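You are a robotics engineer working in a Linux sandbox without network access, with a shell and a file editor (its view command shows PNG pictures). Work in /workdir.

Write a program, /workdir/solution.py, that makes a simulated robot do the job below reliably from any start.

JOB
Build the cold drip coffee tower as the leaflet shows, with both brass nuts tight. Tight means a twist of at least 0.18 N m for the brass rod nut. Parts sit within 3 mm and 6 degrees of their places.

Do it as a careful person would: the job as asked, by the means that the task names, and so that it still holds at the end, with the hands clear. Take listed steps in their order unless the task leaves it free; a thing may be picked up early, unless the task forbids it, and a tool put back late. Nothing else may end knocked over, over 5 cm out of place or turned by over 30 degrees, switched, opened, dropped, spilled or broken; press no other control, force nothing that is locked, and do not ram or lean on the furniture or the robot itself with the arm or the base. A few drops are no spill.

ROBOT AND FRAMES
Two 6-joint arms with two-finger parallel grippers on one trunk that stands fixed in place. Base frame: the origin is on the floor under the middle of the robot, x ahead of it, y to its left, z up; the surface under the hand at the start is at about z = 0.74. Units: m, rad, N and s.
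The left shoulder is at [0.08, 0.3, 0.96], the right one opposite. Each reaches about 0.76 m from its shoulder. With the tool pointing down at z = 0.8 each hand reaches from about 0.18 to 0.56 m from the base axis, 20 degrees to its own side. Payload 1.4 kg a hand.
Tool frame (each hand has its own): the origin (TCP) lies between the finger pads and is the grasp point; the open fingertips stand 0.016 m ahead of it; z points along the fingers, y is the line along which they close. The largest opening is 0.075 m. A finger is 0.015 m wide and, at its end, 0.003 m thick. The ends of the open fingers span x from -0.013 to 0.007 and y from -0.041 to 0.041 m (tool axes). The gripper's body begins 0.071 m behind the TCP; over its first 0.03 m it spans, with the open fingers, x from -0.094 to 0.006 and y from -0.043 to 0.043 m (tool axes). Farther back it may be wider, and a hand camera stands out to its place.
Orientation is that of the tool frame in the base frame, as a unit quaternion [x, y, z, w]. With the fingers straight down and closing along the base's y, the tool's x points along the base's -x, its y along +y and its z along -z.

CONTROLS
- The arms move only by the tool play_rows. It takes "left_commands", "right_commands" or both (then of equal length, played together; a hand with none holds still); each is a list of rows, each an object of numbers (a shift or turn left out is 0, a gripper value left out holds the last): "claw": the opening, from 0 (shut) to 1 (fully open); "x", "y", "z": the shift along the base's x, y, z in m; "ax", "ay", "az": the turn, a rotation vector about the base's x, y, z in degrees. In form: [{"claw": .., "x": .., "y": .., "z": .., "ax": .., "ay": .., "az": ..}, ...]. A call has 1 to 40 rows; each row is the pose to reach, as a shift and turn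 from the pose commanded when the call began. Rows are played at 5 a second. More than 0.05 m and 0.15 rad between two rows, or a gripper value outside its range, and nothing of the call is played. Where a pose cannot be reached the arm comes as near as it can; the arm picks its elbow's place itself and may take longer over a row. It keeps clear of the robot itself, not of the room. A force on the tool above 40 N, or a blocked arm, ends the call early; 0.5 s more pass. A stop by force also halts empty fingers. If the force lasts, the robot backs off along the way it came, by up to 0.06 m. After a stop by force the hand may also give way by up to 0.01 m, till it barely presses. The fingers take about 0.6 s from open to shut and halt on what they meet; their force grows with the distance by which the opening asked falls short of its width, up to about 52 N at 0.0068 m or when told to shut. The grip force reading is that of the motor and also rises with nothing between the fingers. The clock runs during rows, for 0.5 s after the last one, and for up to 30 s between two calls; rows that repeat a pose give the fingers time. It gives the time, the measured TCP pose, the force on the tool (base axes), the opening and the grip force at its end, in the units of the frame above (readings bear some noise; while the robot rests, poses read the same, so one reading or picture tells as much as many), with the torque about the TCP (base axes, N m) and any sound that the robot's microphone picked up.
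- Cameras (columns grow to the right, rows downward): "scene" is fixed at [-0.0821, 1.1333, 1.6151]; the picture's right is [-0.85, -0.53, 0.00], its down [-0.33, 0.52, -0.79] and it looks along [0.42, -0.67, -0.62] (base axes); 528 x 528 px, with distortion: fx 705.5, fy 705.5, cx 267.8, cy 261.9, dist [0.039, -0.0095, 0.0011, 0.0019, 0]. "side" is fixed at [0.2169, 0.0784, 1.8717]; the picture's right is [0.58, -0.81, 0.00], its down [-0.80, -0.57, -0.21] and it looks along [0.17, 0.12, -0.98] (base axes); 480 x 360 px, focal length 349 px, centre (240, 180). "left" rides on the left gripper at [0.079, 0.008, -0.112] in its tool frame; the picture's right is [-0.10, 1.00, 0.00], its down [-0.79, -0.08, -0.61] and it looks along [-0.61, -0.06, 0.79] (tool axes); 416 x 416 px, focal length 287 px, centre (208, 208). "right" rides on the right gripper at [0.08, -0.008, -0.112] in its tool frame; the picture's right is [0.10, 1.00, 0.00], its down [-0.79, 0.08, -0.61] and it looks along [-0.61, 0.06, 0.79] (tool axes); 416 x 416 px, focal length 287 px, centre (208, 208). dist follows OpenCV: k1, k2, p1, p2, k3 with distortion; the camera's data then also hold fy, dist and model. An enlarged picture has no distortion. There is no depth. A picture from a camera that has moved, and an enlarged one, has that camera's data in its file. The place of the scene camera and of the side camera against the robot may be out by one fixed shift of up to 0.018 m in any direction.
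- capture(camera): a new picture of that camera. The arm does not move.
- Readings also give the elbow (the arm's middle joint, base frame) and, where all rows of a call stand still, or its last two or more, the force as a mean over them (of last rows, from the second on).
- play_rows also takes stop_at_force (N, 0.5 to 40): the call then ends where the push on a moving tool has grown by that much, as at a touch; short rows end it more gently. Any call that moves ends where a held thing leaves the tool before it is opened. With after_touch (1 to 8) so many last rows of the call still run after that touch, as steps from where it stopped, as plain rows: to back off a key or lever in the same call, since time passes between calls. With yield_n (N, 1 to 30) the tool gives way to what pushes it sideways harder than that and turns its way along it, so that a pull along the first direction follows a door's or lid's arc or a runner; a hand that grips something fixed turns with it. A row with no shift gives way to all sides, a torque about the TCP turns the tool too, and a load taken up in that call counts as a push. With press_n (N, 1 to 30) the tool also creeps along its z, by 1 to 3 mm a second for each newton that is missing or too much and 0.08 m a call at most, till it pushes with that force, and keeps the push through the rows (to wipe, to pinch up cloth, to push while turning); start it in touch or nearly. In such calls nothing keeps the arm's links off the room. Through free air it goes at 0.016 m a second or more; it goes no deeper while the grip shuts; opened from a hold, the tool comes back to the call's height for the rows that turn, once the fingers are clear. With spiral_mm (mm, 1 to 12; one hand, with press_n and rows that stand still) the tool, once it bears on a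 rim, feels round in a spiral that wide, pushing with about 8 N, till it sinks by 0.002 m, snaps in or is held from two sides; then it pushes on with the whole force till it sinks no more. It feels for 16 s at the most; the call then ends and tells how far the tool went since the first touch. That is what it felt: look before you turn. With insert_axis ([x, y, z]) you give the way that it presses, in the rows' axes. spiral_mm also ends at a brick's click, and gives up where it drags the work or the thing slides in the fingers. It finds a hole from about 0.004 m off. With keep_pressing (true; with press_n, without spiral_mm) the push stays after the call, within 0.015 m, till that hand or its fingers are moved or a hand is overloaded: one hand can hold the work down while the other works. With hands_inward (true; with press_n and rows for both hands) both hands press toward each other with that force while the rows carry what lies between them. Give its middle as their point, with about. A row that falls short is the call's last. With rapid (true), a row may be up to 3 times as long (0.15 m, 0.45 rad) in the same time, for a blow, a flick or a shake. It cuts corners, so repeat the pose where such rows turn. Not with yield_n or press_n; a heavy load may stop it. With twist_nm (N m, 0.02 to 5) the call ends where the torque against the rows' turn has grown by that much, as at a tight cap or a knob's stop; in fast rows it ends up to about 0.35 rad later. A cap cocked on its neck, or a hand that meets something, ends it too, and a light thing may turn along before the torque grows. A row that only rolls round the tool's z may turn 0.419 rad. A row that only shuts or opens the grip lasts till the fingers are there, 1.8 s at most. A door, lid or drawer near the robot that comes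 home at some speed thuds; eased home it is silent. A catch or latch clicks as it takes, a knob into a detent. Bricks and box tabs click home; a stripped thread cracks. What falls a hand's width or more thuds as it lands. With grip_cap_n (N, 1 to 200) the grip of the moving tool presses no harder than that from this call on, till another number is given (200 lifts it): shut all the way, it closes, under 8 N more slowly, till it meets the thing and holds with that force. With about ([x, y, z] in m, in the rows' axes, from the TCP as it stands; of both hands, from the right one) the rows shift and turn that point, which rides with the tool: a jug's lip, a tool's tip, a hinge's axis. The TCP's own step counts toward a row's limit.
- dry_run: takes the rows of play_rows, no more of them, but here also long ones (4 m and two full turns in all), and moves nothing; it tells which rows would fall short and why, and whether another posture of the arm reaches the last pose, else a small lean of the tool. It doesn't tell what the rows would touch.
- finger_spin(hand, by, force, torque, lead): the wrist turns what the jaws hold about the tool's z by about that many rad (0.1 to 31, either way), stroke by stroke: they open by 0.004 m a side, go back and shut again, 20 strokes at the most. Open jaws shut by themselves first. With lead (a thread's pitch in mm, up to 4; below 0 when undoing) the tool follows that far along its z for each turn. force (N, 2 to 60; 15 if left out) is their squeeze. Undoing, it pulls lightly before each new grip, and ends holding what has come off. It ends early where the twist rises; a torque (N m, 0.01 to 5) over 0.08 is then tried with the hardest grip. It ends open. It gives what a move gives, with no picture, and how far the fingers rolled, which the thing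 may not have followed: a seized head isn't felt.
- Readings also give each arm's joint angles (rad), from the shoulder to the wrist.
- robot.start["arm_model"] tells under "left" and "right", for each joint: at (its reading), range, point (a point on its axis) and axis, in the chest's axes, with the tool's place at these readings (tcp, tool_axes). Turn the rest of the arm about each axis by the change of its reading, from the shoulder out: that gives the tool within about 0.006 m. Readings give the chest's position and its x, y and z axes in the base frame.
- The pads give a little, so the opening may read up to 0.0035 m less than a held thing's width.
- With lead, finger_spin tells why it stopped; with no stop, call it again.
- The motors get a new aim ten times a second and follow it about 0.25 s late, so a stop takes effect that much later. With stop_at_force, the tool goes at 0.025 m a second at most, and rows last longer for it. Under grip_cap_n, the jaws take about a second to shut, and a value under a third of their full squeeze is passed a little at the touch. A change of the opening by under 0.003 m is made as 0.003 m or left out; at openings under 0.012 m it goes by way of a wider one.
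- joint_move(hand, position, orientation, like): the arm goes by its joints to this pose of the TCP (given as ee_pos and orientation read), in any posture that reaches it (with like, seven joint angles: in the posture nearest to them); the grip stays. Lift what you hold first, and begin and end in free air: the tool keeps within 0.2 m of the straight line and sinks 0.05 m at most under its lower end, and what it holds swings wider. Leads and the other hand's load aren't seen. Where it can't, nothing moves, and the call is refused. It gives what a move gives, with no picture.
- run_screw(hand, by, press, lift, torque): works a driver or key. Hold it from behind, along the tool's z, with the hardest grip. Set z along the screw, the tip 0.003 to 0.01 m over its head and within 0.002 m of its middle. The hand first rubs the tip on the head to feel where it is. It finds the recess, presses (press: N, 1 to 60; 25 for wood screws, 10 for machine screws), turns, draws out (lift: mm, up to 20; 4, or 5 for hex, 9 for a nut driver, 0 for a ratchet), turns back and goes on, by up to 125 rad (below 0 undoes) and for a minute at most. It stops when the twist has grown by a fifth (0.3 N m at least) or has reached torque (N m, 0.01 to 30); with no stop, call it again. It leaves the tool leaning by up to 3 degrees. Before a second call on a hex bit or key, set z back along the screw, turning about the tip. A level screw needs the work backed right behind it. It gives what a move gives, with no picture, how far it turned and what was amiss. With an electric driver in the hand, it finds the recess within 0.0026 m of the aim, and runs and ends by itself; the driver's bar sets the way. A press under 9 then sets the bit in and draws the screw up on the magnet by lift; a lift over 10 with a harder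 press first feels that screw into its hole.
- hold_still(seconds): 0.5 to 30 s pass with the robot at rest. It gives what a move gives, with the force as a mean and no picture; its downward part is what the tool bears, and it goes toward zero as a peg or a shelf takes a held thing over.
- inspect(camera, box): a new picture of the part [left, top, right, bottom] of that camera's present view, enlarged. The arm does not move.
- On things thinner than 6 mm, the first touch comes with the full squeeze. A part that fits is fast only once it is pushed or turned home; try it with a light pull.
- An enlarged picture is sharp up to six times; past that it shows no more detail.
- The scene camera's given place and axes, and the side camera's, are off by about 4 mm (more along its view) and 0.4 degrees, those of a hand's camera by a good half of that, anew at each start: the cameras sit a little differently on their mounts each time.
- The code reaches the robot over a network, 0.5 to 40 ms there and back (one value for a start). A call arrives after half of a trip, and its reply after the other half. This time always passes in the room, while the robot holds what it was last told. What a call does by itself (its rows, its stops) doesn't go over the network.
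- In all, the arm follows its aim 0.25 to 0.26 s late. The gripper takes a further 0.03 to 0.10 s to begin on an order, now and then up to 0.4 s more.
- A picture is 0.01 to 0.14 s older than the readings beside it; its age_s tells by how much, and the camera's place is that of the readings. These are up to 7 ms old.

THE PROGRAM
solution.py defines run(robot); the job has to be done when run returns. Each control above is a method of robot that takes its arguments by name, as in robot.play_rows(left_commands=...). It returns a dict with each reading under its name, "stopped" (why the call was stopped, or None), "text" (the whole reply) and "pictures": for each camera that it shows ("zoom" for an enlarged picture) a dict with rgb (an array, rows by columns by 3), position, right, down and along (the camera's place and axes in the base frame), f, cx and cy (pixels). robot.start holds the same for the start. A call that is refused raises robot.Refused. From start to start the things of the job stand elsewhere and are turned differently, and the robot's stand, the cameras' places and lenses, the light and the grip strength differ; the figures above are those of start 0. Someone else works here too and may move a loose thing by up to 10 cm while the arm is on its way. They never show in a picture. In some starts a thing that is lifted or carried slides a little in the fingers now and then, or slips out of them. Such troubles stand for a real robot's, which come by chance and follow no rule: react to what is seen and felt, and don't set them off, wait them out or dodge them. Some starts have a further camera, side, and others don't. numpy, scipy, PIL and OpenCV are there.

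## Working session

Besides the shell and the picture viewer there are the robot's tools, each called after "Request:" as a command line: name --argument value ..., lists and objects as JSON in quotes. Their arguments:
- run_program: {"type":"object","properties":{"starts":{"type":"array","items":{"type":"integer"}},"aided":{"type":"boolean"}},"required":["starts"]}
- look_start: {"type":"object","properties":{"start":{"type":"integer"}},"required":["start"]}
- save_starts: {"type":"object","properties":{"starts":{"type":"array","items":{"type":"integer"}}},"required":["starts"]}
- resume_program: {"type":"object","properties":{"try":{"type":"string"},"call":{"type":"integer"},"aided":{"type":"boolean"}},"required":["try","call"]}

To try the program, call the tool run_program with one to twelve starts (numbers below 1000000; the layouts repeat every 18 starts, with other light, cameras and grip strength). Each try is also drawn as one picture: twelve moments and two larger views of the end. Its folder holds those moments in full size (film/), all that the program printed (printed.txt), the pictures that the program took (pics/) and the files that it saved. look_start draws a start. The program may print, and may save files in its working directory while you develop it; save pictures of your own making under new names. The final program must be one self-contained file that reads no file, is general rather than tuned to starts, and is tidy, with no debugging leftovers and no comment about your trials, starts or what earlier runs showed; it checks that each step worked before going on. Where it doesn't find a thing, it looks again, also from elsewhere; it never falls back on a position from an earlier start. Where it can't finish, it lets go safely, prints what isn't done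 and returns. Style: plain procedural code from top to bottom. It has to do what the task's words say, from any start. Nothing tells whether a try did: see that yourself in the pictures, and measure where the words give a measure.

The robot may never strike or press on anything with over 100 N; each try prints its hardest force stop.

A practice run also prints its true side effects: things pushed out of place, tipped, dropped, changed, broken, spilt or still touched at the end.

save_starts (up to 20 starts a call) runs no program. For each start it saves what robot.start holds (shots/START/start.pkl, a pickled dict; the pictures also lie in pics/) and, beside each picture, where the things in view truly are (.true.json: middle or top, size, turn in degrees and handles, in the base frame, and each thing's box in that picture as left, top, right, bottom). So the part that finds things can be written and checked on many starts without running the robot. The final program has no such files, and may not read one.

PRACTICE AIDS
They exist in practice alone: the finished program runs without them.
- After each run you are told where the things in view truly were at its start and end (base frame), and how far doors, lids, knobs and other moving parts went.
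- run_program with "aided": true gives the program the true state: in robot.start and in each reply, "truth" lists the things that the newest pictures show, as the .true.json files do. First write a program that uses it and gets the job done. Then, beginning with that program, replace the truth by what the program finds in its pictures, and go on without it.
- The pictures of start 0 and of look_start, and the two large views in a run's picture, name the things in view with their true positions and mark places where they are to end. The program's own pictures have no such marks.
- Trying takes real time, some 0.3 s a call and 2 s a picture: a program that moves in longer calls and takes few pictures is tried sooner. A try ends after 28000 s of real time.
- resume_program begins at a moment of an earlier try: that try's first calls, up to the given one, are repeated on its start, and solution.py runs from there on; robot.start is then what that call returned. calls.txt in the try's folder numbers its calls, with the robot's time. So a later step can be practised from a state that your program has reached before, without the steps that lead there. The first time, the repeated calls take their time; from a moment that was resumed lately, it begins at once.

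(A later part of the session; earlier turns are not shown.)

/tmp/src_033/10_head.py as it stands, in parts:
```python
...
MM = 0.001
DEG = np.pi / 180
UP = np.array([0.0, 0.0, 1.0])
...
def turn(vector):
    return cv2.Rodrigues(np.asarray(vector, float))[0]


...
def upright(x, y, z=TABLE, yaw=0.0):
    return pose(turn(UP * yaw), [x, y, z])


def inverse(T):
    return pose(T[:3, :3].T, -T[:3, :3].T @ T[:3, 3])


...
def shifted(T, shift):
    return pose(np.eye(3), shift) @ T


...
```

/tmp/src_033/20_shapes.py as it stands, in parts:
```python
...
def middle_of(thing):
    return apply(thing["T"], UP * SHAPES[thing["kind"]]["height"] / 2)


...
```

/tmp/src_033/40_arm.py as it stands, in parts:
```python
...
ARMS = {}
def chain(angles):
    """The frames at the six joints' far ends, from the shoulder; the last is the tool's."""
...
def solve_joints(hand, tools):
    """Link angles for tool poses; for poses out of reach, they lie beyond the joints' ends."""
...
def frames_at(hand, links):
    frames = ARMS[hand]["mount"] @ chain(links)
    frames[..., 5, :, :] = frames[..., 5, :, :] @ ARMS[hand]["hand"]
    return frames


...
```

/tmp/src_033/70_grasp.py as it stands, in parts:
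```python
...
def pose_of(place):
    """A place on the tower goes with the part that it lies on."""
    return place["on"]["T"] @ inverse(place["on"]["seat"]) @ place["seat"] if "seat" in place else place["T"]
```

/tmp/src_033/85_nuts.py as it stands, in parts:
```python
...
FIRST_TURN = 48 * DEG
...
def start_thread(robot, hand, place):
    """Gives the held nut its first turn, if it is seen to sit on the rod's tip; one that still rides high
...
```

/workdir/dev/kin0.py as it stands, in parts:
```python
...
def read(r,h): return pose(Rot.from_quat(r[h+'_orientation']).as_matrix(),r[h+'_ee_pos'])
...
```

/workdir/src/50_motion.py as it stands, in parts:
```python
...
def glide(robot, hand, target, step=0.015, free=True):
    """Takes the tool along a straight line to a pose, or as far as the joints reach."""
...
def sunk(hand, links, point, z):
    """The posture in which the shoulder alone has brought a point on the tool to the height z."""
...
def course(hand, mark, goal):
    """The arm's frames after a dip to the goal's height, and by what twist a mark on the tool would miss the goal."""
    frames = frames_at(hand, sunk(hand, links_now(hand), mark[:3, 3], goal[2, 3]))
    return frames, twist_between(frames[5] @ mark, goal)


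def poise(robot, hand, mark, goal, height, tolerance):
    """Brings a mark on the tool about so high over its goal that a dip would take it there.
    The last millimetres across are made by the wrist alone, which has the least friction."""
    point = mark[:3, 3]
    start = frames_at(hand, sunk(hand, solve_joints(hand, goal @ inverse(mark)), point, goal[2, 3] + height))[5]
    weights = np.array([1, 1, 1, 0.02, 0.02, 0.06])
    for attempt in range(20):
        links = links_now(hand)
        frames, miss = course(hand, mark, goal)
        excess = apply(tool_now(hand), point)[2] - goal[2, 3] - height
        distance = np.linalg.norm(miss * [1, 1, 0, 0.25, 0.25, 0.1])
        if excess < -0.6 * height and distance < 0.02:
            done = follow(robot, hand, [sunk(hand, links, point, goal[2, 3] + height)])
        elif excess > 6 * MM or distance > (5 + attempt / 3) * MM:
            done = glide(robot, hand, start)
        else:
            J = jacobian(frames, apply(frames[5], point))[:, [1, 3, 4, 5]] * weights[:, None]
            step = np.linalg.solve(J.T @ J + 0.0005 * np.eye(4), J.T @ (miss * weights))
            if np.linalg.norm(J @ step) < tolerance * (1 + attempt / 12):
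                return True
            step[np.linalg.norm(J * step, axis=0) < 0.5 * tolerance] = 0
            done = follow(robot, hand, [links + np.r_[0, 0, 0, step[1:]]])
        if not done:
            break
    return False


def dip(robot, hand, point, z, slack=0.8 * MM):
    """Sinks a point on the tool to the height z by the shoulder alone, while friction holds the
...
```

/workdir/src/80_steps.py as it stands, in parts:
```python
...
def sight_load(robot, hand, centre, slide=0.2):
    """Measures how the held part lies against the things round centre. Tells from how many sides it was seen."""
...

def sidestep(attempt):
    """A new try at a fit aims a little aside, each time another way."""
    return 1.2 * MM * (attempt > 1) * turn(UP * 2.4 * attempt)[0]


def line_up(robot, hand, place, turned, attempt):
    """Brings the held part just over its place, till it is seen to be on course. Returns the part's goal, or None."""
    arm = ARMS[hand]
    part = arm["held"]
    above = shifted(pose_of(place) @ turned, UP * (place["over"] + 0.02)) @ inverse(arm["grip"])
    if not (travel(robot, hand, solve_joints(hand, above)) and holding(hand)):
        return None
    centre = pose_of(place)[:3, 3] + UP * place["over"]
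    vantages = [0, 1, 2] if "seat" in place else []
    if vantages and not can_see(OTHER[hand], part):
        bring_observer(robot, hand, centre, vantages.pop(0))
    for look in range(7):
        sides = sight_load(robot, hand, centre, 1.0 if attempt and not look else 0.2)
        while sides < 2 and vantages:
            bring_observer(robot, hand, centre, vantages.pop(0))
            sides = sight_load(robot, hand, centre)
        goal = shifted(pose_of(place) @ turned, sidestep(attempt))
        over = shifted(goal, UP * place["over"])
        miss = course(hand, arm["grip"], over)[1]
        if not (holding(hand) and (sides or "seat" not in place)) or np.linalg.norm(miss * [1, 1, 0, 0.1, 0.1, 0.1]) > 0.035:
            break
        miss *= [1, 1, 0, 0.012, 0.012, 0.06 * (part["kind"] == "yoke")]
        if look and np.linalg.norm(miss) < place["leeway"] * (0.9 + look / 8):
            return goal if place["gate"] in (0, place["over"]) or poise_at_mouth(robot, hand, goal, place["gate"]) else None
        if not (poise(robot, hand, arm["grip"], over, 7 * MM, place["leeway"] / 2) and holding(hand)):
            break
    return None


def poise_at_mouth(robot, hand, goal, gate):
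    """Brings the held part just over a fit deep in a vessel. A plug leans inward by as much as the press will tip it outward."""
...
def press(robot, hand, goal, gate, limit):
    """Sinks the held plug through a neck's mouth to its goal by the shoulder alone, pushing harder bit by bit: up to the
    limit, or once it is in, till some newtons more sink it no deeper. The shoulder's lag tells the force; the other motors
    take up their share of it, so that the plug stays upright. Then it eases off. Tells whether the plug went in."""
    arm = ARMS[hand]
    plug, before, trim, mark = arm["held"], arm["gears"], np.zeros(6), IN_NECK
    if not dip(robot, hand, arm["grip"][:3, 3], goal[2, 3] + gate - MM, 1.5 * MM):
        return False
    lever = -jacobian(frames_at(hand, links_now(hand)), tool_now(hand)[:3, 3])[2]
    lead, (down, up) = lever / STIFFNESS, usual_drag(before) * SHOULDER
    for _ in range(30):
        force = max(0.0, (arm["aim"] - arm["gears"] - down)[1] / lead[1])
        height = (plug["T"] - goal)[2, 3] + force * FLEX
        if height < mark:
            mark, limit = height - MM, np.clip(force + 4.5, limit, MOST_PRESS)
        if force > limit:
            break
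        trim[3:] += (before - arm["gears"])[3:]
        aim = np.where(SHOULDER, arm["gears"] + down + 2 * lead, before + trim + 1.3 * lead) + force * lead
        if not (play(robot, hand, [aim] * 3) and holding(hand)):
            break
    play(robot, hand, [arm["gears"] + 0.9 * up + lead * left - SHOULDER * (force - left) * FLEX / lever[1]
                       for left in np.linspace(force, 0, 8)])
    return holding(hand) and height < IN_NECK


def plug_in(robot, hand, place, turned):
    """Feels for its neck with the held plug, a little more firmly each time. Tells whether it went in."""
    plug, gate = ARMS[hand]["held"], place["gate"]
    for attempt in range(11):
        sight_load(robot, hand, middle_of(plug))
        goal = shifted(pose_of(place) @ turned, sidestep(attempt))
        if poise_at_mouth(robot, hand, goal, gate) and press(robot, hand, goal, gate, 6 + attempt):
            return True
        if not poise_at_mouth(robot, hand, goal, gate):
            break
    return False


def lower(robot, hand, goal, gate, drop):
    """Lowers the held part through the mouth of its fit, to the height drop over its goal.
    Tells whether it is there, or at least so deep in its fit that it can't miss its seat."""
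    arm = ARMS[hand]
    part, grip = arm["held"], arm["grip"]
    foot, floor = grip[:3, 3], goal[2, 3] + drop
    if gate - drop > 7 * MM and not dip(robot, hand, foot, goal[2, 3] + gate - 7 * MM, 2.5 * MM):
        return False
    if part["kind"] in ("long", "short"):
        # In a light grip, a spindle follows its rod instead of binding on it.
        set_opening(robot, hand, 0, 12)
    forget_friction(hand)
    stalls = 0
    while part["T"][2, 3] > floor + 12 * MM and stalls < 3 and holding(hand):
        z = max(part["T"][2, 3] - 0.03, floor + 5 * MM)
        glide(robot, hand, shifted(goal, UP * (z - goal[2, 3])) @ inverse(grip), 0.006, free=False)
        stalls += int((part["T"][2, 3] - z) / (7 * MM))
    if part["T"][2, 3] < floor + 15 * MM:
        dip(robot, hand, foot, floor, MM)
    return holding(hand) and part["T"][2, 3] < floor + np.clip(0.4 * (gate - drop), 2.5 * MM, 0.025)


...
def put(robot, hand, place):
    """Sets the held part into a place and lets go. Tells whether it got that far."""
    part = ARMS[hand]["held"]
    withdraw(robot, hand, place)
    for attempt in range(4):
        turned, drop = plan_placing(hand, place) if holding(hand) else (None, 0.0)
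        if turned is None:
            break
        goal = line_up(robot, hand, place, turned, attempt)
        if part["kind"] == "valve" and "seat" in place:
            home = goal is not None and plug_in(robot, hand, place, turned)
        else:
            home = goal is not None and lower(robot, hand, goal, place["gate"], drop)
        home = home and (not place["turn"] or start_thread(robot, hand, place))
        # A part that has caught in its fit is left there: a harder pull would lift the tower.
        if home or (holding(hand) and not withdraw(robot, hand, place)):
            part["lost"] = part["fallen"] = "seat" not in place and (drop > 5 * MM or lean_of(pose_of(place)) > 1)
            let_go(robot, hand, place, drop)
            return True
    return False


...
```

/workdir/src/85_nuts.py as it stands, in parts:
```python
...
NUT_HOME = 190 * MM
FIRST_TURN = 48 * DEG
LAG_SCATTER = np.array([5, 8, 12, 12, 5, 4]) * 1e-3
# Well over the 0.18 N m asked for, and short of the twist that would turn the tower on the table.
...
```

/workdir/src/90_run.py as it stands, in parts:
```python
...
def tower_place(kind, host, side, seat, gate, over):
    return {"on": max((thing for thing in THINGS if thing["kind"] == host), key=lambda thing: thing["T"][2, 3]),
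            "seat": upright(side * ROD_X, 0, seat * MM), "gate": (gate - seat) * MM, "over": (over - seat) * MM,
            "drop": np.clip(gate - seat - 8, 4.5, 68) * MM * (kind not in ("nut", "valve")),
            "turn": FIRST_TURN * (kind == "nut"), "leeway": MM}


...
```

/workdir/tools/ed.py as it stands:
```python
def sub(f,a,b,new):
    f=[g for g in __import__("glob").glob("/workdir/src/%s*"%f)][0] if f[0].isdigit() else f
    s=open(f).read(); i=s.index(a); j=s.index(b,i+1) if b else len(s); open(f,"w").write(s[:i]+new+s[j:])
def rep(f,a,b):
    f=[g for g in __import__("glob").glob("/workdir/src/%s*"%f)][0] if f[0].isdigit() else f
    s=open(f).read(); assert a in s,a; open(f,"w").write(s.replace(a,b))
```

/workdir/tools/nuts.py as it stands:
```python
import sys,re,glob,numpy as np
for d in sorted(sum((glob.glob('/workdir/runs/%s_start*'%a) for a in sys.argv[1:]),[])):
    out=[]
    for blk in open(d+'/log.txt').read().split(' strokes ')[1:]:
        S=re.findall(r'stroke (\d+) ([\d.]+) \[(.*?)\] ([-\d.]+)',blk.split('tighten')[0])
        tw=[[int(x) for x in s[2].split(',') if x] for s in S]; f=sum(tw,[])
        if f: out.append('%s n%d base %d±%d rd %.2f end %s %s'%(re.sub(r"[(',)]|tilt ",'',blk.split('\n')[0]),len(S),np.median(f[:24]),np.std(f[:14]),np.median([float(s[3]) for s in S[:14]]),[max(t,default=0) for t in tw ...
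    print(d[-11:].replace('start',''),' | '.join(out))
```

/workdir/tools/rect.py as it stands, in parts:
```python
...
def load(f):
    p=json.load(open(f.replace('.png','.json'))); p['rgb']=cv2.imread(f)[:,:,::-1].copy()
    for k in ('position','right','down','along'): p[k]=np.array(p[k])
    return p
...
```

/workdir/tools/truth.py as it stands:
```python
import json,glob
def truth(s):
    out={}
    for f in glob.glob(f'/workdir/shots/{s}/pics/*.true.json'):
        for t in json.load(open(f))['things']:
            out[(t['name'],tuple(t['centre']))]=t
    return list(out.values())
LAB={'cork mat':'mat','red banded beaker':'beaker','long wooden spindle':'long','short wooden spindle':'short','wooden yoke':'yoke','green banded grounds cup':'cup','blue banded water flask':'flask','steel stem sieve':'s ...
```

```bash
cd /workdir && awk '$1>=1545 && $1<=1670' runs/034_start231/log.txt | grep -v " push " | cut -c1-150 | sed 's/  */ /g'; awk '$1>=1606 && $1<=1615' runs/034_start231/log.txt | grep " push " | cut -c1-150 | sed 's/  */ /g'; echo; awk '$1>=484 && $1<=533' runs/034_start148/log.txt | cut -c1-200 | sed 's/  */ /g'
```

```text
1564 2494 poise False 20 [ 0.6 1.4 0. -1.2 -0.2 0.1] h 3.6 el 1.46
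1565 2496 withdraw False
1567 2497 opening (0.022,) 0.0217 0.0
1568 2499 put True
1571 2499 refit valve 2 [ 0.1 0. 184.6] lean [ 1.6 -1.3] yaw -42.0 moved [ 0.4 2.3 6.6 -1.4 1.5 -0. ] le 0.77/0.9 [ 1.4 -0.2 -0.9] ri 0.59/0.
1572 2503 bring_observer False
1575 2503 refit valve 2 [ 0.4 -0.2 186.9] lean [ 1.3 -1.3] yaw -42.1 moved [-0.6 0.4 8.9 -1.2 1.4 0. ] le 0.94/0.9 [ 2.4 1.1 -2.1] ri 0.66/0.
1576 2508 bring_observer False
1579 2508 refit valve 2 [ 0.8 -0. 187.9] lean [ 1.2 -1.3] yaw -42.1 moved [-0.4 1. 9.9 -1. 1.4 -0. ] le 0.93/0.9 [ 1.3 -0.5 -0.7] ri 0.98/0.
1579 2508 seated False
1579 2508 plan valve [603.4 25.2 927.9] ('left', 'tilt 67', True) 2.0s
1585 2523 refit valve 2 [ 1.9 -0.4 187.9] lean [ 1.2 -1.3] yaw -42.0 moved [0.5 1. 0. 0. 0. 0. ] le 0.96/0.4 [ 0.2 3.4 -0. ] sc 0.94/1.0 [0.1
1587 2525 refit valve 1 [ -0.1 -1. 187.9] lean [ 1.2 -1.3] yaw -42.0 moved [ 0.3 -2.1 0. 0. 0. 0. ] le 0.98/0.4 [ 0.3 1.3 -0.4]
1589 2528 poise True 2 [-0.5 -1. -0. 0.1 -0. 0.1] h 3.5 el 1.41
1592 2532 dip True 3 -1.8 dq [ 0 8 1 -1 0 -1] lag [ -2 28 5 7 -11 -7]
1593 2533 opening (0, 48) 0.0106 47.3
1595 2533 refit valve 2 [ 1.9 -0.3 188.2] lean [ 0.8 -1.1] yaw -42.0 moved [-0.4 2. 0.3 0.4 -0.2 -0. ] le 0.90/0.5 [ 1. 4. -0.7] sc 0.89/0.
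1597 2533 find_tower False
1597 2533 refit valve 2 [ 2. -0.3 188.3] lean [ 0.8 -1.1] yaw -41.9 moved [-0.5 1.7 0.3 0.3 -0.2 0. ] le 0.90/0.5 [ 0.9 3.7 -0.7] sc 0.88/0.
1598 2538 dip True 0 -2.7 dq [0 0 0 0 0 0] lag [ -7 -15 11 0 -4 6]
1613 2556 STOPPED stopped in row 3 (left hand): the arm was blocked; the commanded pose is now the measured one
1614 2558 PRESS True 16 [ 12.7 -6.7 -11.6 -0.2 -0.8 0. ]
1616 2560 opening (0.022,) 0.0216 0.1
1619 2562 refit valve 2 [ 1.9 1. 179.5] lean [-1.3 -4.1] yaw -41.5 moved [-1.2 1.5 1.5 1.8 4. 0. ] le 0.99/0.5 [1.7 3.7 0.5] sc 0.74/0.7 [
1622 2570 bring_observer False
1625 2570 refit valve 1 [ 2.1 0.3 178.9] lean [-0.1 -0.5] yaw -41.7 moved [-0.1 0.4 0.9 0.2 0.5 0. ] le 0.88/0.5 [1.6 3.8 0.5] ri 0.52/0.8 [
1625 2570 refit valve 2 [ 1.7 0.9 179.5] lean [-1.7 -5.4] yaw -41.7 moved [ 0.6 0.8 -0.4 -0.5 0.4 -0. ] le 1.00/0.5 [ 0.4 -0.4 -0.1] ri 0.96/0.
1626 2576 bring_observer False
1629 2576 refit valve 2 [ 2.3 -0.3 180.3] lean [-0.3 -0.2] yaw -41.5 moved [ 0.4 0.5 2.3 0.4 0.2 -0. ] le 0.83/0.5 [1.5 4. 0.5] ri 0.52/0.8 [
1629 2576 refit valve 1 [ -1.6 2.5 182.5] lean [-3. -5.1] yaw -41.4 moved [ 0. -0.1 0. -0. 0.1 -0. ] le 0.43/0.5 [ 0.3 0.1 -0.1] ri 0.93/0.
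1629 2576 seated False
1629 2576 plan valve [600.2 22.3 922.5] ('left', 'tilt 62', True) 1.8s
1637 2595 refit valve 1 [ -1.9 2.3 182.5] lean [-3. -5.1] yaw -41.4 moved [ 0.2 -0.3 0. 0. 0. 0. ] le 0.24/0.4 [ 0.8 1. -0.5] sc 0.97/0.
1639 2598 refit valve 1 [ -0.2 -2. 182.5] lean [-3. -5.1] yaw -41.4 moved [4.4 1.1 0. 0. 0. 0. ] le 0.68/0.5 [1.4 0.7 0. ]
1641 2601 poise True 2 [ 0.4 -0.4 -0. 0.3 -0.2 0.3] h 6.9 el 1.22
1643 2604 dip True 2 -0.4 dq [-1 11 1 -1 0 0] lag [ 6 29 5 9 -10 7]
1644 2605 opening (0, 48) 0.0106 38.9
1646 2605 refit valve 2 [ 2.3 1.6 181.3] lean [-5.9 -9.5] yaw -41.3 moved [-3.1 3. -1.2 3.5 4. 0. ] le 0.95/0.5 [ 1.1 1.3 -1.4] sc 0.69/0.
1648 2605 find_tower False
1648 2605 refit valve 2 [ 2.2 1.6 181.3] lean [-5.9 -9.7] yaw -41.4 moved [-3. 3.2 -1.2 3.5 4.2 -0. ] le 0.95/0.5 [ 1.3 1.5 -1.4] sc 0.68/0.
1649 2611 dip True 0 -5.4 dq [0 0 0 0 0 0] lag [ 3 -7 10 -1 12 -9]
1663 2627 STOPPED stopped in row 3 (left hand): the arm was blocked; the commanded pose is now the measured one
1664 2630 PRESS True 15 [ 6.8 -5.9 -6.9 -0. -0.5 -0.3]
1666 2632 opening (0.022,) 0.0216 0.0
1669 2634 refit valve 2 [ 2.2 0.7 177.9] lean [ 0.1 -0.1] yaw -41.4 moved [ 0.3 2. -0.1 -0.1 0.1 0. ] le 0.96/0.4 [1.8 2.2 0.6] sc 0.92/0.8 [
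1669 2634 seated True
1669 2634 ==== STEP 15 ('lid', 'flask', 0, 254, 260, 281) real 3876
1669 2634 plan lid [456.4 293.6 740. ] ('left', 'tilt 52', True) 3.0s
1606 2547 push [ 5.7 -3.8 -10.2] dq [ -1 33 -11 -21 1 3] lag [ 0 110 66 221 5 0] [-7.6, 3.9, 12.3]
1607 2548 push [ 7.2 -3.9 -11.2] dq [ 0 40 -18 -21 2 3] lag [ -1 118 75 249 4 -3] [-5.3, 4.0, 13.4]
1608 2550 push [ 7.9 -5. -12.4] dq [ -1 46 -22 -21 1 3] lag [ 0 127 85 285 4 -6] [-5.0, 3.0, 15.0]
1609 2551 push [ 7.2 -4.6 -20.7] dq [ -1 55 -20 -14 2 2] lag [ 0 131 88 315 3 -7] [-0.6, 0.8, 16.6]
1610 2552 push [ 7.4 -5.1 -21. ] dq [ -1 58 -22 -14 2 4] lag [ 0 144 93 338 1 -12] [-4.8, 3.1, 18.1]
1611 2553 push [ 7.5 -5.1 -24.7] dq [ -2 63 -22 -12 1 2] lag [ 0 152 101 372 2 -14] [-2.7, 2.5, 19.1]
1612 2554 push [ 8.2 -4.7 -30.6] dq [ 0 73 -23 -12 2 2] lag [ -1 157 107 401 0 -16] [-3.4, 2.8, 18.3]
1613 2556 push [ 10. -5.4 -14.6] dq [ -1 53 -21 -35 -1 3] lag [0 0 0 0 0 0] [-2.1, 0.8, 0.8]
1614 2558 push [ 12.7 -6.7 -11.6] dq [ -1 59 -34 -39 -3 3] lag [ 0 -50 13 4 2 0] [5.4, -2.9, 1.0]

 484 826 refit short 2 [ 70.7 0.3 117.3] lean [ 0. -0.] yaw -96.4 moved [-0.6 0.6 -0.7 -0. 0. 0. ] le 0.96/0.6 [ 0.1 -0.2 -0.2] ri 0.99/0.7 [-0.9 -0. -0.9] sc 1.00/0.7 [ 0.1 -0.2 -0.1]
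 484 826 seated True
 484 826 ==== STEP 9 ('short', 'base', -1, 118, 200, 200) real 1016
 484 826 plan short [ 620.1 -229.9 740. ] ('right', 'tilt 32', True) 4.1s
 490 842 refit short 2 [-288.7 -164.7 0. ] lean [0. 0.] yaw -89.7 moved [ 0.2 -0.2 0. 0. 0. 0. ] ri 0.99/1.0 [1.6 0.7 0.9] sc 0.96/0.4 [-0. 0. 0.] si 1.00/0.4 [-0. 0.1 -0. ]
 492 845 refit short 1 [-289.5 -164.1 0. ] lean [0. 0.] yaw -89.7 moved [-0.5 -0.8 0. 0. 0. 0. ] ri 0.99/1.0 [ 1. -0.7 1.1]
 493 846 poise True 1 [-0. -0.1 0. 0. 0.1 -0.1] h 5.3 el 1.21
 496 850 dip True 3 -3.8 dq [ 0 15 2 0 1 0] lag [ -6 28 8 -1 -9 -10]
 497 852 opening (0, 48) 0.0244 44.7
 498 854 pick True
 501 865 bring_observer False
 504 865 refit short 2 [-70.5 -1. 220.7] lean [ 0.2 -0.2] yaw -59.8 moved [-0.3 0.6 0.5 0. 0.3 0. ] le 1.00/0.7 [-1.5 1.1 0.3] ri 0.97/0.8 [0.5 0.8 0.3] sc 1.00/0.3 [-0.2 0.1 -0. ]
 505 868 STOPPED stopped in row 3 (right hand): the force on the tool passed its limit at 40 N (the readings are from after the stop); the commanded pose is now the measured one
 505 868 poise False 1 [-3.8 -3.7 0. -0.8 1. 0.1] h 2.0 el 1.13
 505 868 line_up False
 511 872 refit short 2 [-70.3 0.9 217.4] lean [-0.1 -0.6] yaw -60.3 moved [ 0.1 -0.4 0.2 0.1 0.1 0. ] le 1.00/0.7 [-1.6 0.9 0.1] ri 0.97/0.8 [0.9 0.4 0.1] sc 1.00/0.3 [-0.1 0. -0.1]
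 515 879 poise True 4 [ 0.1 -0.3 0. -0.2 0.1 0.1] h 7.2 el 1.14
 518 879 refit short 2 [-69.9 0.1 207.2] lean [-0.4 0.5] yaw -59.9 moved [-0.3 0.1 -0.1 0.1 0.1 -0. ] le 0.98/0.6 [-1.4 0.7 -0.1] ri 0.97/0.8 [0.5 0.4 0.1] sc 0.91/0.3 [-0.1 0. -0.1]
 520 883 dip True 2 0.4 dq [ 2 28 2 0 0 0] lag [ 4 27 3 4 -3 -6]
 521 884 opening (0, 12) 0.0248 14.4
 527 894 dip True 3 0.2 dq [-1 8 0 -2 -2 2] lag [ 2 31 0 12 -8 -10]
 527 894 lower True 9 [-0.9 0.5 0.2 -0.1 0.3 -0. ] F [-4.0, -2.9, 2.0]
 529 896 opening (0.036000000000000004,) 0.0356 0.0
 530 898 put True
 533 898 refit short 2 [-69.9 -0.2 117.3] lean [-0. -0.1] yaw -60.0 moved [ 0.4 -0. -0.7 0. 0.1 -0. ] le 1.00/0.7 [-1. -0.1 -0.3] ri 0.98/0.6 [-0. 1.1 -0.4] sc 0.93/0.2 [-0.1 -0. -0.1]
 533 898 seated True
 533 898 ==== STEP 10 ('yoke', 'base', 0, 180, 200, 200) real 1096
 533 898 plan yoke [ 484.9 -174. 740. ] ('right', 'tilt 39', True) 10.0s
```

```bash
cd /workdir && cat > /tmp/m.py <<'EOF'
import pickle,numpy as np
np.set_printoptions(precision=3,suppress=True,linewidth=200)
M=pickle.load(open('runs/034_start148/moves.pkl','rb'))
for m in M:
    if 498<=m['call']<=509: print(m['call'],m['hand'],len(m['path']),'q0',m['q0'],'want',((m['path'][-1]-m['q0'])*1e3).round(),'got',((m['q1']-m['q0'])*1e3).round(),'lag0',(m['lag0']*1e3).round(),m['wrench'])
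EOF
python3 /tmp/m.py; ls runs/034_start148 | grep "^o05[01]"
```

```text
498 right 5 q0 [0.13  0.963 1.216 0.432 0.012 0.025] want [ -0. -54. -65. 119.  -0.  -0.] got [ -1. -45. -75. 128.  -1.  -0.] lag0 [ -6.  27.   8.  -1.  -9. -10.] [2.9, 0.4, -0.1, 0.01, -0.05, -0.06]
499 right 16 q0 [0.13  0.917 1.14  0.561 0.011 0.025] want [ 499. -364. -120.  473.  -16.  -12.] got [ 497. -361. -126.  476.  -15.  -19.] lag0 [ -5. -22.  12.  -3.  -8.  -8.] [-2.4, -3.5, -1.8, 0.15, -0.02, 0.02]
501 left 21 q0 [ 1.302 -0.454  1.945  1.406 -0.005 -0.021] want [-2054.    63.    -7.  -595.   -81.   -80.] got [-2061.    66.   -10.  -594.   -89.   -87.] lag0 [  4. -10.  11.   0.  -4.  14.] [-0.1, 0.7, 0.5, -0.01, -0.02, 0.02]
505 right 1 q0 [ 0.627  0.556  1.015  1.037 -0.004  0.006] want [   3.  -47.  135. -108.    2.    5.] got [  1. -28. 114. -73.   2.   2.] lag0 [ 8. 11.  8.  3.  8. -0.] [-4.1, -3.9, -3.6, 0.03, -0.07, -0.02]
506 right 2 q0 [ 0.628  0.529  1.129  0.964 -0.002  0.008] want [ -0.  15. -84.  69.  -0.  -0.] got [  -1.   25. -102.   89.   -2.   -0.] lag0 [0. 0. 0. 0. 0. 0.] [-6.3, -5.4, -2.8, 0.03, -0.11, 0.02]
508 right 4 q0 [ 0.628  0.553  1.027  1.052 -0.002  0.008] want [  1.  -9.  12. -32.   0.   3.] got [ -0.  -5.  14. -32.  -2.   9.] lag0 [  0.   4.  20. -14.  -0.   0.] [4.7, 2.7, 2.2, 0.0, -0.01, 0.06]
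o0504_short.jpg
o0511_short.jpg
o0518_short.jpg
```

View /workdir/runs/034_start148/o0504_short.jpg

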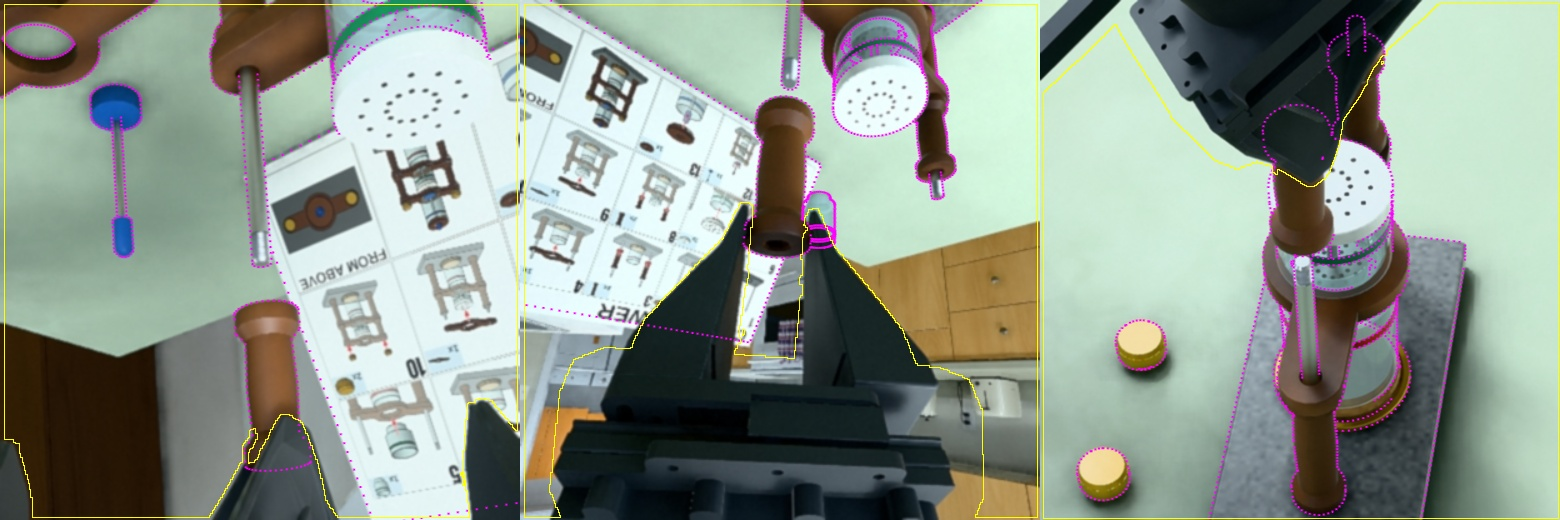

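```bash
cd /workdir && cat > /tmp/m.py <<'EOF'
import pickle,numpy as np,glob
exec(open('tools/dbg.py').read())
np.set_printoptions(precision=1,suppress=True,linewidth=200)
R=[]
for f in glob.glob('runs/03[24]_*/moves.pkl'):
    for m in pickle.load(open(f,'rb')):
        if not m['free']: continue
        P=np.vstack([m['q0'],m['path']]); st=P[-1]-P[-2]
        if abs(st[2])<0.002: continue
        T=chain(np.array([P[-2],P[-1],m['q1']]))[:,5,:3,3]
        R.append((len(m['path']),st[2],(T[1]-T[0])[2],*(T[2]-T[1])*1e3,*(m['q1']-P[-1])*1e3))
R=np.array(R)
for lo,hi in ((.002,.01),(.01,.02),(.02,.04),(.04,.06),(.06,.08),(.08,.1),(.1,.13),(.13,.3)):
    for name,sel in (('short',R[:,0]<=2),('long',R[:,0]>2)):
        S=R[(R[:,1]>lo)&(R[:,1]<=hi)&sel]
        if len(S)>3: print(lo,hi,name,len(S),'dz pct',np.percentile(S[:,5],(2,10,50,90)),'xy',np.percentile(np.hypot(S[:,3],S[:,4]),(50,90)),'dq',S[:,7:10].mean(0),S[:,7:10].std(0))
EOF
python3 /tmp/m.py
```

```text
0.002 0.01 short 358 dz pct [-6.7 -3.5 -0.8  1.3] xy [1.6 3.7] dq [1.1 1.6 1. ] [4.2 6.4 5.7]
0.002 0.01 long 511 dz pct [-5.5 -1.9 -0.2  1.3] xy [1.6 3.8] dq [ 0.5 -0.8  0.9] [ 9.6 33.9  8.4]
0.01 0.02 short 318 dz pct [-6.9 -4.2 -1.1  1.7] xy [1.8 3.7] dq [1.9 1.  1.4] [4.3 7.1 6.4]
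0.01 0.02 long 213 dz pct [-8.  -4.4 -0.5  1.9] xy [1.8 4.3] dq [ 2.6 -2.8  1.4] [21.2 33.2  8.3]
0.02 0.04 short 170 dz pct [-5.7 -3.7 -0.8  3.1] xy [1.7 3.8] dq [ 2.5 -2.6  2.9] [6.4 9.8 7.2]
0.02 0.04 long 74 dz pct [-7.7 -4.1 -0.8  1.6] xy [1.9 3.6] dq [ 1.8 -0.1  2.2] [5.7 7.6 7.4]
0.04 0.06 short 112 dz pct [-6.3 -4.3 -1.5  1.2] xy [2.2 3.7] dq [2.3 0.1 2.9] [4.9 7.6 6.4]
0.04 0.06 long 7 dz pct [-2.2 -1.8 -0.7  2.2] xy [1.3 2.8] dq [-0.7  0.2  0.4] [2.5 5.1 4.7]
0.06 0.08 short 87 dz pct [-6.9 -4.8 -2.  -0.1] xy [1.7 3.7] dq [2.8 0.6 4.7] [4.8 6.4 7.3]
0.06 0.08 long 22 dz pct [-2.8 -1.4  0.3  5. ] xy [2.  4.4] dq [-0.9 -3.6  6. ] [5.7 6.  6.5]
0.08 0.1 short 71 dz pct [-10.3  -5.3  -1.9   0.8] xy [1.8 5.2] dq [2.2 1.1 5.7] [5.5 6.7 6.2]
0.1 0.13 short 51 dz pct [-6.2 -4.2 -1.2  1.3] xy [1.8 3.8] dq [ 2.2 -0.3  6.2] [6.3 9.  8. ]
0.13 0.3 short 31 dz pct [-11.5  -6.8  -2.3   0.6] xy [1.8 5.6] dq [ 5.3 -0.6  6.2] [9.6 9.4 9.1]
```

```bash
cd /workdir && grep -B4 " dip False . 1[01]\.\| dip False . 8\." runs/034_start137/log.txt | cut -c1-150 | sed 's/  */ /g' | head -30; grep -c " dip True" runs/034_*/log.txt | tr '\n' ' '; grep " dip False" runs/03[24]_*/log.txt | grep -v start137 | cut -c6-130 | sed 's/  */ /g; s/.log.txt//'; grep -A8 "^def over_stroke" src/70_grasp.py
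```

```text
1325 2222 poise True 3 [-0.1 -0.5 0. -0.1 0.1 -0.2] h 11.5 el 1.68
1328 2222 refit valve 2 [ 0.9 0.8 203.9] lean [-1.6 3.1] yaw -42.1 moved [ 0.9 -1.2 -0.6 0. -0. 0. ] le 0.83/0.8 [ 0.2 -0.3 -1.2] ri 0.87/0.
1329 2224 poise True 1 [ 0.4 0.1 0. 0. -0.1 -0. ] h 11.6 el 1.68
1330 2226 push [-0.1 0.4 -1.1] dq [2 2 0 0 3 0] lag [ 4 41 -13 5 -12 -6] [-2.6, -2.9, 2.0]
1330 2226 dip False 1 11.5 dq [2 2 0 0 3 0] lag [ 4 41 -13 5 -12 -6]
--
1330 2226 poise True 0 [ 0.2 0.2 0. -0.1 -0.2 -0. ] h 10.5 el 1.68
1333 2226 refit valve 2 [ 1.4 -0.2 204.1] lean [-1.5 3.2] yaw -41.9 moved [ 0. -0.5 0.6 -0.1 0. 0. ] le 0.81/0.8 [ 0.1 -0.3 -1.3] ri 0.85/0.
1346 2245 poise True 13 [ 0.2 -1. 0. -0.1 -0.1 -0.3] h 11.9 el 1.68
1347 2246 push [-0.1 0.2 -1.2] dq [ 2 2 1 0 2 -2] lag [ 3 41 -13 2 -17 15] [-5.2, -2.9, 0.1]
1347 2246 dip False 1 11.7 dq [ 2 2 1 0 2 -2] lag [ 3 41 -13 2 -17 15]
--
1361 2265 poise True 14 [ 0.3 -1. 0. -0.1 -0.1 -0.2] h 11.3 el 1.68
1364 2265 refit valve 2 [ 0.9 0.1 203.6] lean [-1.3 2.7] yaw -42.1 moved [-1.2 -0.2 -0.7 -0.3 0.6 -0. ] le 0.77/0.8 [ 0.1 -0.3 -1.2] ri 0.87/0.
1381 2291 poise True 17 [-0.6 -1. 0. -0.2 0.3 -0.1] h 10.9 el 1.68
1382 2292 push [ 0.1 -0.1 -0.9] dq [ 0 2 0 0 0 -2] lag [ 3 41 -13 1 -13 10] [-4.8, -3.1, 2.4]
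1382 2292 dip False 1 11.0 dq [ 0 2 0 0 0 -2] lag [ 3 41 -13 1 -13 10]
--
1397 2312 poise True 15 [ 0.2 -0.7 0. -0.2 0.2 -0. ] h 11.2 el 1.68
1400 2312 refit valve 2 [ 1.5 -0.4 204.3] lean [-1.3 2.3] yaw -42.0 moved [-0.7 -0.7 0.2 -0.2 0.6 -0. ] le 0.79/0.8 [-0. -0.3 -1.2] ri 0.87/0.
1407 2324 poise True 7 [ 0.1 -0.5 0. -0.1 0.1 -0.1] h 11.0 el 1.70
1408 2325 push [-0. 0.1 -0.8] dq [1 2 0 0 1 0] lag [ 10 41 -14 7 -12 14] [-5.8, -4.2, 0.6]
1408 2325 dip False 1 11.2 dq [1 2 0 0 1 0] lag [ 10 41 -14 7 -12 14]
--
1728 2710 refit valve 2 [ 0.7 0.3 200.9] lean [-1.3 2.7] yaw -41.6 moved [ 0.5 -0.4 0.1 -0.1 -0. 0. ] le 0.76/0.8 [ 0.5 0. -1.3] ri 0.87/0.
1729 2713 poise True 1 [ 0.5 0.2 0. 0.1 -0.1 0.2] h 8.8 el 1.76
1730 2714 push [ 0.3 -0.6 -0.5] dq [-1 1 0 0 0 0] lag [ 4 37 -12 6 16 16] [-3.9, -2.5, 1.7]
1731 2716 push [ 0.1 -0.1 -0.9] dq [ 1 2 0 0 2 -2] lag [ 2 42 -12 6 15 18] [-5.4, -3.3, 0.5]
1731 2716 dip False 2 8.8 dq [ 1 2 0 0 2 -2] lag [ 2 42 -12 6 15 18]
runs/034_start137/log.txt:62 runs/034_start138/log.txt:37 runs/034_start139/log.txt:44 runs/034_start140/log.txt:38 runs/034_start145/log.txt:46 runs/034_start148/log.txt:35 runs/034_start152/log.txt:39 runs/034_start231/log.txt:48 032_start126: 183 371 dip False 2 1.5 dq [ 1 19 0 -12 0 0] lag [ 3 25 4 11 -14 -1]
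032_start126: 236 451 dip False 6 1.1 dq [ 0 12 -1 -8 0 0] lag [ 3 44 11 3 -10 5]
032_start126: 316 585 dip False 5 1.4 dq [-1 21 1 -7 0 2] lag [ 4 45 2 15 -9 4]
032_start126: 360 661 dip False 4 2.3 dq [-2 22 1 -4 0 0] lag [ 2 44 5 12 -15 8]
032_start126:1001 1814 dip False 5 1.8 dq [ 0 21 1 -3 0 0] lag [ 6 45 3 7 9 -9]
032_start128: 230 434 dip False 3 6.0 dq [ 1 15 0 -3 3 -4] lag [-2 46 6 5 -8 -5]
032_start128: 340 602 dip False 4 1.0 dq [-1 16 0 -6 0 0] lag [ 7 47 1 14 -3 6]
032_start128: 389 675 dip False 3 3.5 dq [-1 15 1 -1 0 0] lag [ -2 47 -2 8 -12 10]
032_start128: 566 940 dip False 3 2.9 dq [ 0 6 0 -2 -2 0] lag [ 3 44 4 7 17 1]
032_start128:1077 1905 dip False 5 1.7 dq [-1 21 1 -4 0 0] lag [ 6 44 1 -1 9 8]
032_start129: 475 811 dip False 3 2.7 dq [-1 15 0 1 0 0] lag [ 8 46 -1 4 11 6]
032_start129:1226 2147 dip False 6 1.3 dq [-1 18 1 -2 -2 0] lag [ -4 47 3 7 -5 -14]
032_start131: 201 388 dip False 1 2.0 dq [ 1 21 0 -14 0 2] lag [ 6 17 5 16 8 -3]
032_start131: 252 459 dip False 4 1.3 dq [ 1 22 0 -12 0 -2] lag [-6 38 11 6 13 -2]
032_start131: 379 667 dip False 3 3.1 dq [1 4 0 0 1 0] lag [ -9 44 2 8 -10 -5]
032_start131: 391 680 dip False 3 2.3 dq [ 0 8 1 -1 2 0] lag [-4 47 -5 13 -9 -3]
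032_start131: 607 1016 dip False 3 3.2 dq [ 0 18 1 -4 1 0] lag [ 6 42 -1 14 7 8]
032_start131:1113 1936 dip False 5 1.4 dq [ 0 26 1 -4 0 0] lag [ 1 40 -2 8 -16 8]
032_start131:1244 2116 dip False 2 5.4 dq [ 0 5 0 -2 2 -6] lag [ 4 37 6 8 -7 8]
032_start132: 329 602 dip False 5 1.1 dq [ 0 18 -3 -5 1 0] lag [ -5 48 5 15 -10 6]
032_start132: 384 685 dip False 4 2.1 dq [ 0 20 0 -6 2 0] lag [12 45 4 13 9 13]
032_start132: 467 816 dip False 3 5.2 dq [-1 21 0 -3 0 2] lag [ 5 41 3 6 15 6]
032_start132:1151 2045 dip False 5 1.3 dq [ 0 13 1 -3 0 0] lag [ 8 45 -1 11 11 2]
032_start133: 242 450 dip False 2 1.7 dq [ 1 21 0 -12 0 0] lag [ 4 27 13 0 8 -10]
032_start133: 476 814 dip False 3 5.6 dq [ 0 8 -2 -13 -3 2] lag [ -5 42 23 9 -3 -18]
032_start133: 493 835 dip False 3 5.4 dq [ 0 4 2 -10 1 0] lag [ -5 44 21 4 -5 -15]
032_start133: 515 863 dip False 2 5.5 dq [ 0 3 2 -6 0 1] lag [ -5 42 19 -3 -9 -12]
032_start133: 538 890 dip False 3 5.4 dq [-2 7 -5 -1 0 0] lag [-10 42 16 9 -21 -8]
032_start133: 630 1031 dip False 3 4.8 dq [ 2 36 -16 1 2 1] lag [ -7 35 22 -1 5 -14]
032_start135: 250 464 dip False 3 2.2 dq [ 0 12 0 -11 0 2] lag [-7 34 4 16 9 1]
032_start135: 445 762 dip False 4 2.0 dq [ 0 7 1 -3 -2 0] lag [-6 44 -1 13 -6 4]
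032_start135: 722 1180 dip False 7 0.9 dq [ -1 46 -17 18 0 0] lag [ -1 38 23 -14 10 12]
032_start135:1351 2318 dip False 5 1.5 dq [ 0 20 -3 0 -2 0] lag [ 6 48 0 3 -11 -10]
034_start138: 224 420 dip False 6 1.0 dq [ 1 11 0 -14 2 0] lag [ 0 40 5 23 -12 -2]
034_start138: 276 499 dip False 5 1.1 dq [ -1 17 0 -17 0 0] lag [ 2 33 3 30 3 -4]
034_start138: 368 643 dip False 3 1.6 dq [ 1 14 1 -7 0 2] lag [ 2 46 -2 15 -13 -10]
034_start138:1107 1947 dip False 5 1.2 dq [ 0 14 0 -2 0 0] lag [ 3 44 1 4 9 10]
034_start139: 395 711 dip False 1 8.3 dq [ 1 2 0 -1 3 0] lag [ 3 44 4 -5 -8 -8]
034_start139: 412 733 dip False 4 2.8 dq [ -4 9 0 2 -16 0] lag [-5 44 -1 13 -3 -4]
034_start139: 470 811 dip False 4 1.5 dq [ 1 18 0 -4 2 0] lag [-7 48 -2 11 7 0]
034_start139: 615 1030 dip False 3 4.3 dq [ 1 10 1 0 -1 2] lag [ 2 47 -1 8 8 11]
034_start139: 634 1052 dip False 4 1.6 dq [ 0 8 1 -12 0 0] lag [ 2 39 11 2 2 7]
034_start139:1229 2147 dip False 5 1.1 dq [-1 14 -2 0 -1 1] lag [ 3 47 5 3 -10 -8]
034_start140: 342 611 dip False 4 1.1 dq [-1 15 2 -8 -1 0] lag [-2 43 -1 15 -3 4]
034_start140: 400 696 dip False 3 3.1 dq [ 1 15 1 -5 1 0] lag [ -5 47 4 12 -10 -6]
034_start140:1105 1948 dip False 4 1.6 dq [ 0 17 0 2 0 2] lag [ 6 46 4 2 -6 9]
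034_start145: 460 780 dip False 3 3.0 dq [-1 12 3 -8 0 0] lag [ 4 48 2 13 -12 7]
034_start148: 205 397 dip False 2 1.7 dq [ 0 17 -1 -11 0 0] lag [ 6 29 6 10 -10 -8]
034_start148: 251 469 dip False 2 2.0 dq [ 0 15 0 -11 1 0] lag [-3 32 7 9 -4 -8]
034_start148: 343 612 dip False 3 1.8 dq [-2 13 0 -5 0 0] lag [-2 44 4 13 8 -5]
034_start148: 392 690 dip False 3 3.1 dq [-1 10 0 -4 -2 0] lag [-3 47 5 12 -8 -8]
034_start148: 429 748 dip False 6 1.8 dq [ 1 19 2 -5 2 0] lag [-6 48 5 9 6 -5]
034_start148:1093 1931 dip False 6 1.7 dq [-1 17 0 -9 0 2] lag [ 4 40 3 8 -6 8]
034_start152: 158 324 dip False 5 1.4 dq [ 1 17 -2 3 2 2] lag [ 3 47 0 3 9 5]
034_start152: 264 485 dip False 5 1.2 dq [ 0 10 0 -10 0 -2] lag [-6 37 5 5 -8 7]
034_start152: 352 623 dip False 4 1.3 dq [ 0 19 1 -9 0 0] lag [-5 42 2 16 9 -6]
034_start152:1088 1923 dip False 4 1.8 dq [-3 16 1 -1 0 0] lag [ 4 41 1 8 13 -8]
034_start231: 96 217 dip False 1 7.5 dq [ -2 10 -34 9 0 0] lag [ -8 27 -10 22 9 -6]
034_start231: 98 220 dip False 2 1.6 dq [ -4 16 -14 4 0 0] lag [-4 26 5 18 9 -6]
034_start231: 99 221 dip False 1 2.3 dq [ 3 11 -23 8 0 0] lag [-7 20 28 10 8 -6]
034_start231: 214 386 dip False 6 2.1 dq [0 9 0 0 0 0] lag [-4 50 5 1 -9 5]
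034_start231:1127 1786 dip False 5 2.2 dq [ 2 12 -1 4 3 0] lag [-7 49 4 2 -7 8]
034_start231:1156 1823 dip False 5 2.4 dq [ 1 9 -4 5 0 0] lag [-7 49 4 2 8 7]
034_start231:1451 2347 dip False 5 2.3 dq [ 2 12 -1 -1 1 0] lag [ 3 49 2 -2 -7 8]
def over_stroke(costs, angle):
    """For each heading, the worst cost along a clockwise turn by this angle."""
    return np.max([np.roll(costs, k, -1) for k in range(round(angle / HEADINGS[1]) + 1)], 0)


def best_grasp(kind, taking, leaving):
    """The cost and index of the best grasp for both ends of a move. Only the yoke's heading carries over."""
    if kind == "yoke":
        total = taking + np.minimum(leaving, np.roll(leaving, len(HEADINGS) // 2, 1))
```

```bash
cd /workdir && cat > /tmp/e4.py <<'EOF'
exec(open('/workdir/tools/ed.py').read())
sub('80','def sidestep(','def line_up(','')
rep('80','''    """Brings the held part just over its place, till it is seen to be on course. Returns the part's goal, or None."""
    arm = ARMS[hand]
    part = arm["held"]
''','''    """Brings the held part just over the mouth of its fit, till it is seen to be on course.
    Later attempts aim a little aside. Returns the part's goal, or None."""
    arm = ARMS[hand]
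    part = arm["held"]
    aside = 1.2 * MM * (attempt > 1) * turn(UP * 2.4 * attempt)[0]
''')
rep('80','''        goal = shifted(pose_of(place) @ turned, sidestep(attempt))
        over''','''        goal = shifted(pose_of(place) @ turned, aside)
        over''')
sub('80','def plug_in(','def lower(','''def plug_in(robot, hand, place, turned):
    """Tries the held plug in its neck. Where it binds, it is lifted and turned a little; only after
    several such tries is it pushed harder. Tells whether it went in."""
    plug, gate = ARMS[hand]["held"], place["gate"]
    for attempt in range(11):
        goal = pose_of(place) @ turned @ upright(0, 0, 0, -(attempt * 6.5 * DEG % place["turn"]))
        if poise_at_mouth(robot, hand, goal, gate) and press(robot, hand, goal, gate, max(4, 2 * attempt - 4)):
            return True
        if not poise_at_mouth(robot, hand, goal, gate):
            break
        sight_load(robot, hand, middle_of(plug))
    return False


''')
rep('80','''    if not dip(robot, hand, arm["grip"][:3, 3], goal[2, 3] + gate - MM, 1.5 * MM):
        return False
''','''    dip(robot, hand, arm["grip"][:3, 3], goal[2, 3] + gate - MM, 1.5 * MM)
''')
rep('80','''        trim[3:] += (before - arm["gears"])[3:]
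''','''        trim[3:] = np.clip(trim + before - arm["gears"], -0.03, 0.03)[3:]
''')
rep('80','''            home = goal is not None and lower(robot, hand, goal, place["gate"], drop)
        home = home and (not place["turn"] or start_thread(robot, hand, place))
''','''            home = goal is not None and lower(robot, hand, goal, place["gate"], drop)
            home = home and (not place["turn"] or start_thread(robot, hand, place))
''')
rep('90','''"turn": FIRST_TURN * (kind == "nut"), ''','''"turn": {"nut": 48, "valve": 24}.get(kind, 0) * DEG, ''')
rep('85','''FIRST_TURN = 48 * DEG
''','')
rep('50','''    start = frames_at(hand, sunk(hand, solve_joints(hand, goal @ inverse(mark)), point, goal[2, 3] + height))[5]
''','''    # On its way down, the tool tends to come to rest a little low.
    start = frames_at(hand, sunk(hand, solve_joints(hand, goal @ inverse(mark)), point, goal[2, 3] + height + 2 * MM))[5]
''')
rep('50','''            done = glide(robot, hand, start)
''','''            done = glide(robot, hand, start, 0.008)
''')
EOF
python3 /tmp/e4.py; grep -n 'FIRST_TURN\|"turn"\]' src/*.py | cut -c1-170; python3 tools/nuts.py 034 2>&1 | cut -c1-200 | head -20
```

```text
src/70_grasp.py:100:                                           narrow_opening(kind)), place["turn"]) for hand in HANDS}
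src/80_steps.py:101:        costs = over_stroke(costs + slope_cost(tools), place["turn"])
src/80_steps.py:178:        goal = pose_of(place) @ turned @ upright(0, 0, 0, -(attempt * 6.5 * DEG % place["turn"]))
src/80_steps.py:248:            home = home and (not place["turn"] or start_thread(robot, hand, place))
src/85_nuts.py:32:    swivel(robot, hand, middle_of(nut) + shift, shifted(tool_now(hand), shift), 0, -place["turn"])
34_137 right 32 96 n24 base 7±2 rd 0.09 end [10, 35, 34] 0.41 | right 18 120 n19 base 6±2 rd 0.06 end [8, 37, 43] 0.52
34_138 left 32 96 n26 base 8±1 rd 0.10 end [25, 33, 33] 0.36 | right 25 120 n19 base 4±1 rd 0.06 end [7, 34, 37] 0.44
34_139 left 39 96 n24 base 9±1 rd 0.09 end [11, 39, 37] 0.48 | right 39 96 n24 base 8±1 rd 0.08 end [10, 37, 36] 0.41
34_140 left 32 96 n25 base 7±2 rd 0.08 end [40, 32, 34] 0.41 | right 25 120 n20 base 5±1 rd 0.08 end [35, 26, 37] 0.48
34_145 right 39 96 n24 base 5±3 rd 0.10 end [9, 34, 33] 0.41 | right 25 96 n27 base 3±2 rd 0.08 end [32, 19, 45] 0.58
34_148 left 25 120 n19 base 6±1 rd 0.07 end [10, 36, 41] 0.5 | right 32 96 n24 base 8±2 rd 0.09 end [13, 40, 45] 0.53
34_152 left 25 120 n19 base 6±1 rd 0.10 end [6, 36, 40] 0.47 | right 32 96 n24 base 6±3 rd 0.09 end [9, 34, 33] 0.38
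34_231 left 52 72 n32 base 10±3 rd 0.10 end [34, 39, 46] 0.54 | right 52 72 n31 base 8±2 rd 0.11 end [11, 38, 41] 0.47
```

```bash
cd /workdir && cat > /tmp/b.py <<'EOF'
import pickle,glob,sys,numpy as np,os
last=None
for f in sorted(glob.glob('runs/%s/v*.pkl'%sys.argv[1])):
    T=[t for t in pickle.load(open(f,'rb'))['things'] if t['kind']=='base'][0]['T']; p=np.r_[T[:2,3]*1e3,np.degrees(np.arctan2(T[1,0],T[0,0]))]
    if last is None or abs(p-last).max()>1.2: print(os.path.basename(f),p.round(1)); last=p
EOF
python3 /tmp/b.py 034_start231; awk '$1>=1044 && $1<=1405' runs/034_start231/log.txt | grep "stroke\|start_thread\|lower\|withdraw\|tighten" | cut -c1-110 | sed 's/  */ /g' | awk 'NR<8 || NR>30'
```

```text
v0081_survey.pkl [613.9  24.6  91.5]
v0112_mat.pkl [614.9  24.6  89.5]
v0161_beaker.pkl [615.2  23.3  90.1]
v0225_long.pkl [614.2  24.7  91.4]
v0808_nut.pkl [612.9  25.1  91.4]
v1044_nut.pkl [606.5  25.3  85.5]
v1048_nut.pkl [605.2  25.1  84.3]
v1410_flask.pkl [603.7  24.   82.8]
1044 1651 tighten True
1069 1701 lower True 3 [-2.1 1.8 -1. 0.7 0.9 -0. ] F [-1.2, 1.3, 5.4]
1127 1786 lower True 5 [-1.1 0.3 2.2 -1.7 0.4 0.1] F [-0.9, -0.5, 5.1]
1133 1791 start_thread False
1156 1823 lower True 5 [-1.1 0.7 2.4 0.3 -0.9 0. ] F [-7.8, -2.4, 2.3]
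1162 1828 start_thread True
1168 1834 strokes ('right', 'tilt 52', 72)
1330 2164 stroke 72 0.0 [8] 0.11 0.0246
1340 2181 stroke 72 0.03 [6, 6, 12, 12] 0.16 0.0244
1350 2198 stroke 72 0.06 [14, 4, 3, 8, 12] 0.14 0.0248
1361 2216 stroke 72 0.05 [7, 12, 13, 13] 0.13 0.0241
1373 2236 stroke 72 0.06 [9, 10, 15, 14, 14] 0.11 0.0245
1383 2252 stroke 72 0.02 [11, 6, 9, 8] 0.07 0.0248
1392 2268 stroke 62 0.29 [8, 10, 25, 38] 0.49 0.0242
1400 2279 stroke 10 0.33 [41] 0.47 0.0242
1405 2282 tighten True
```

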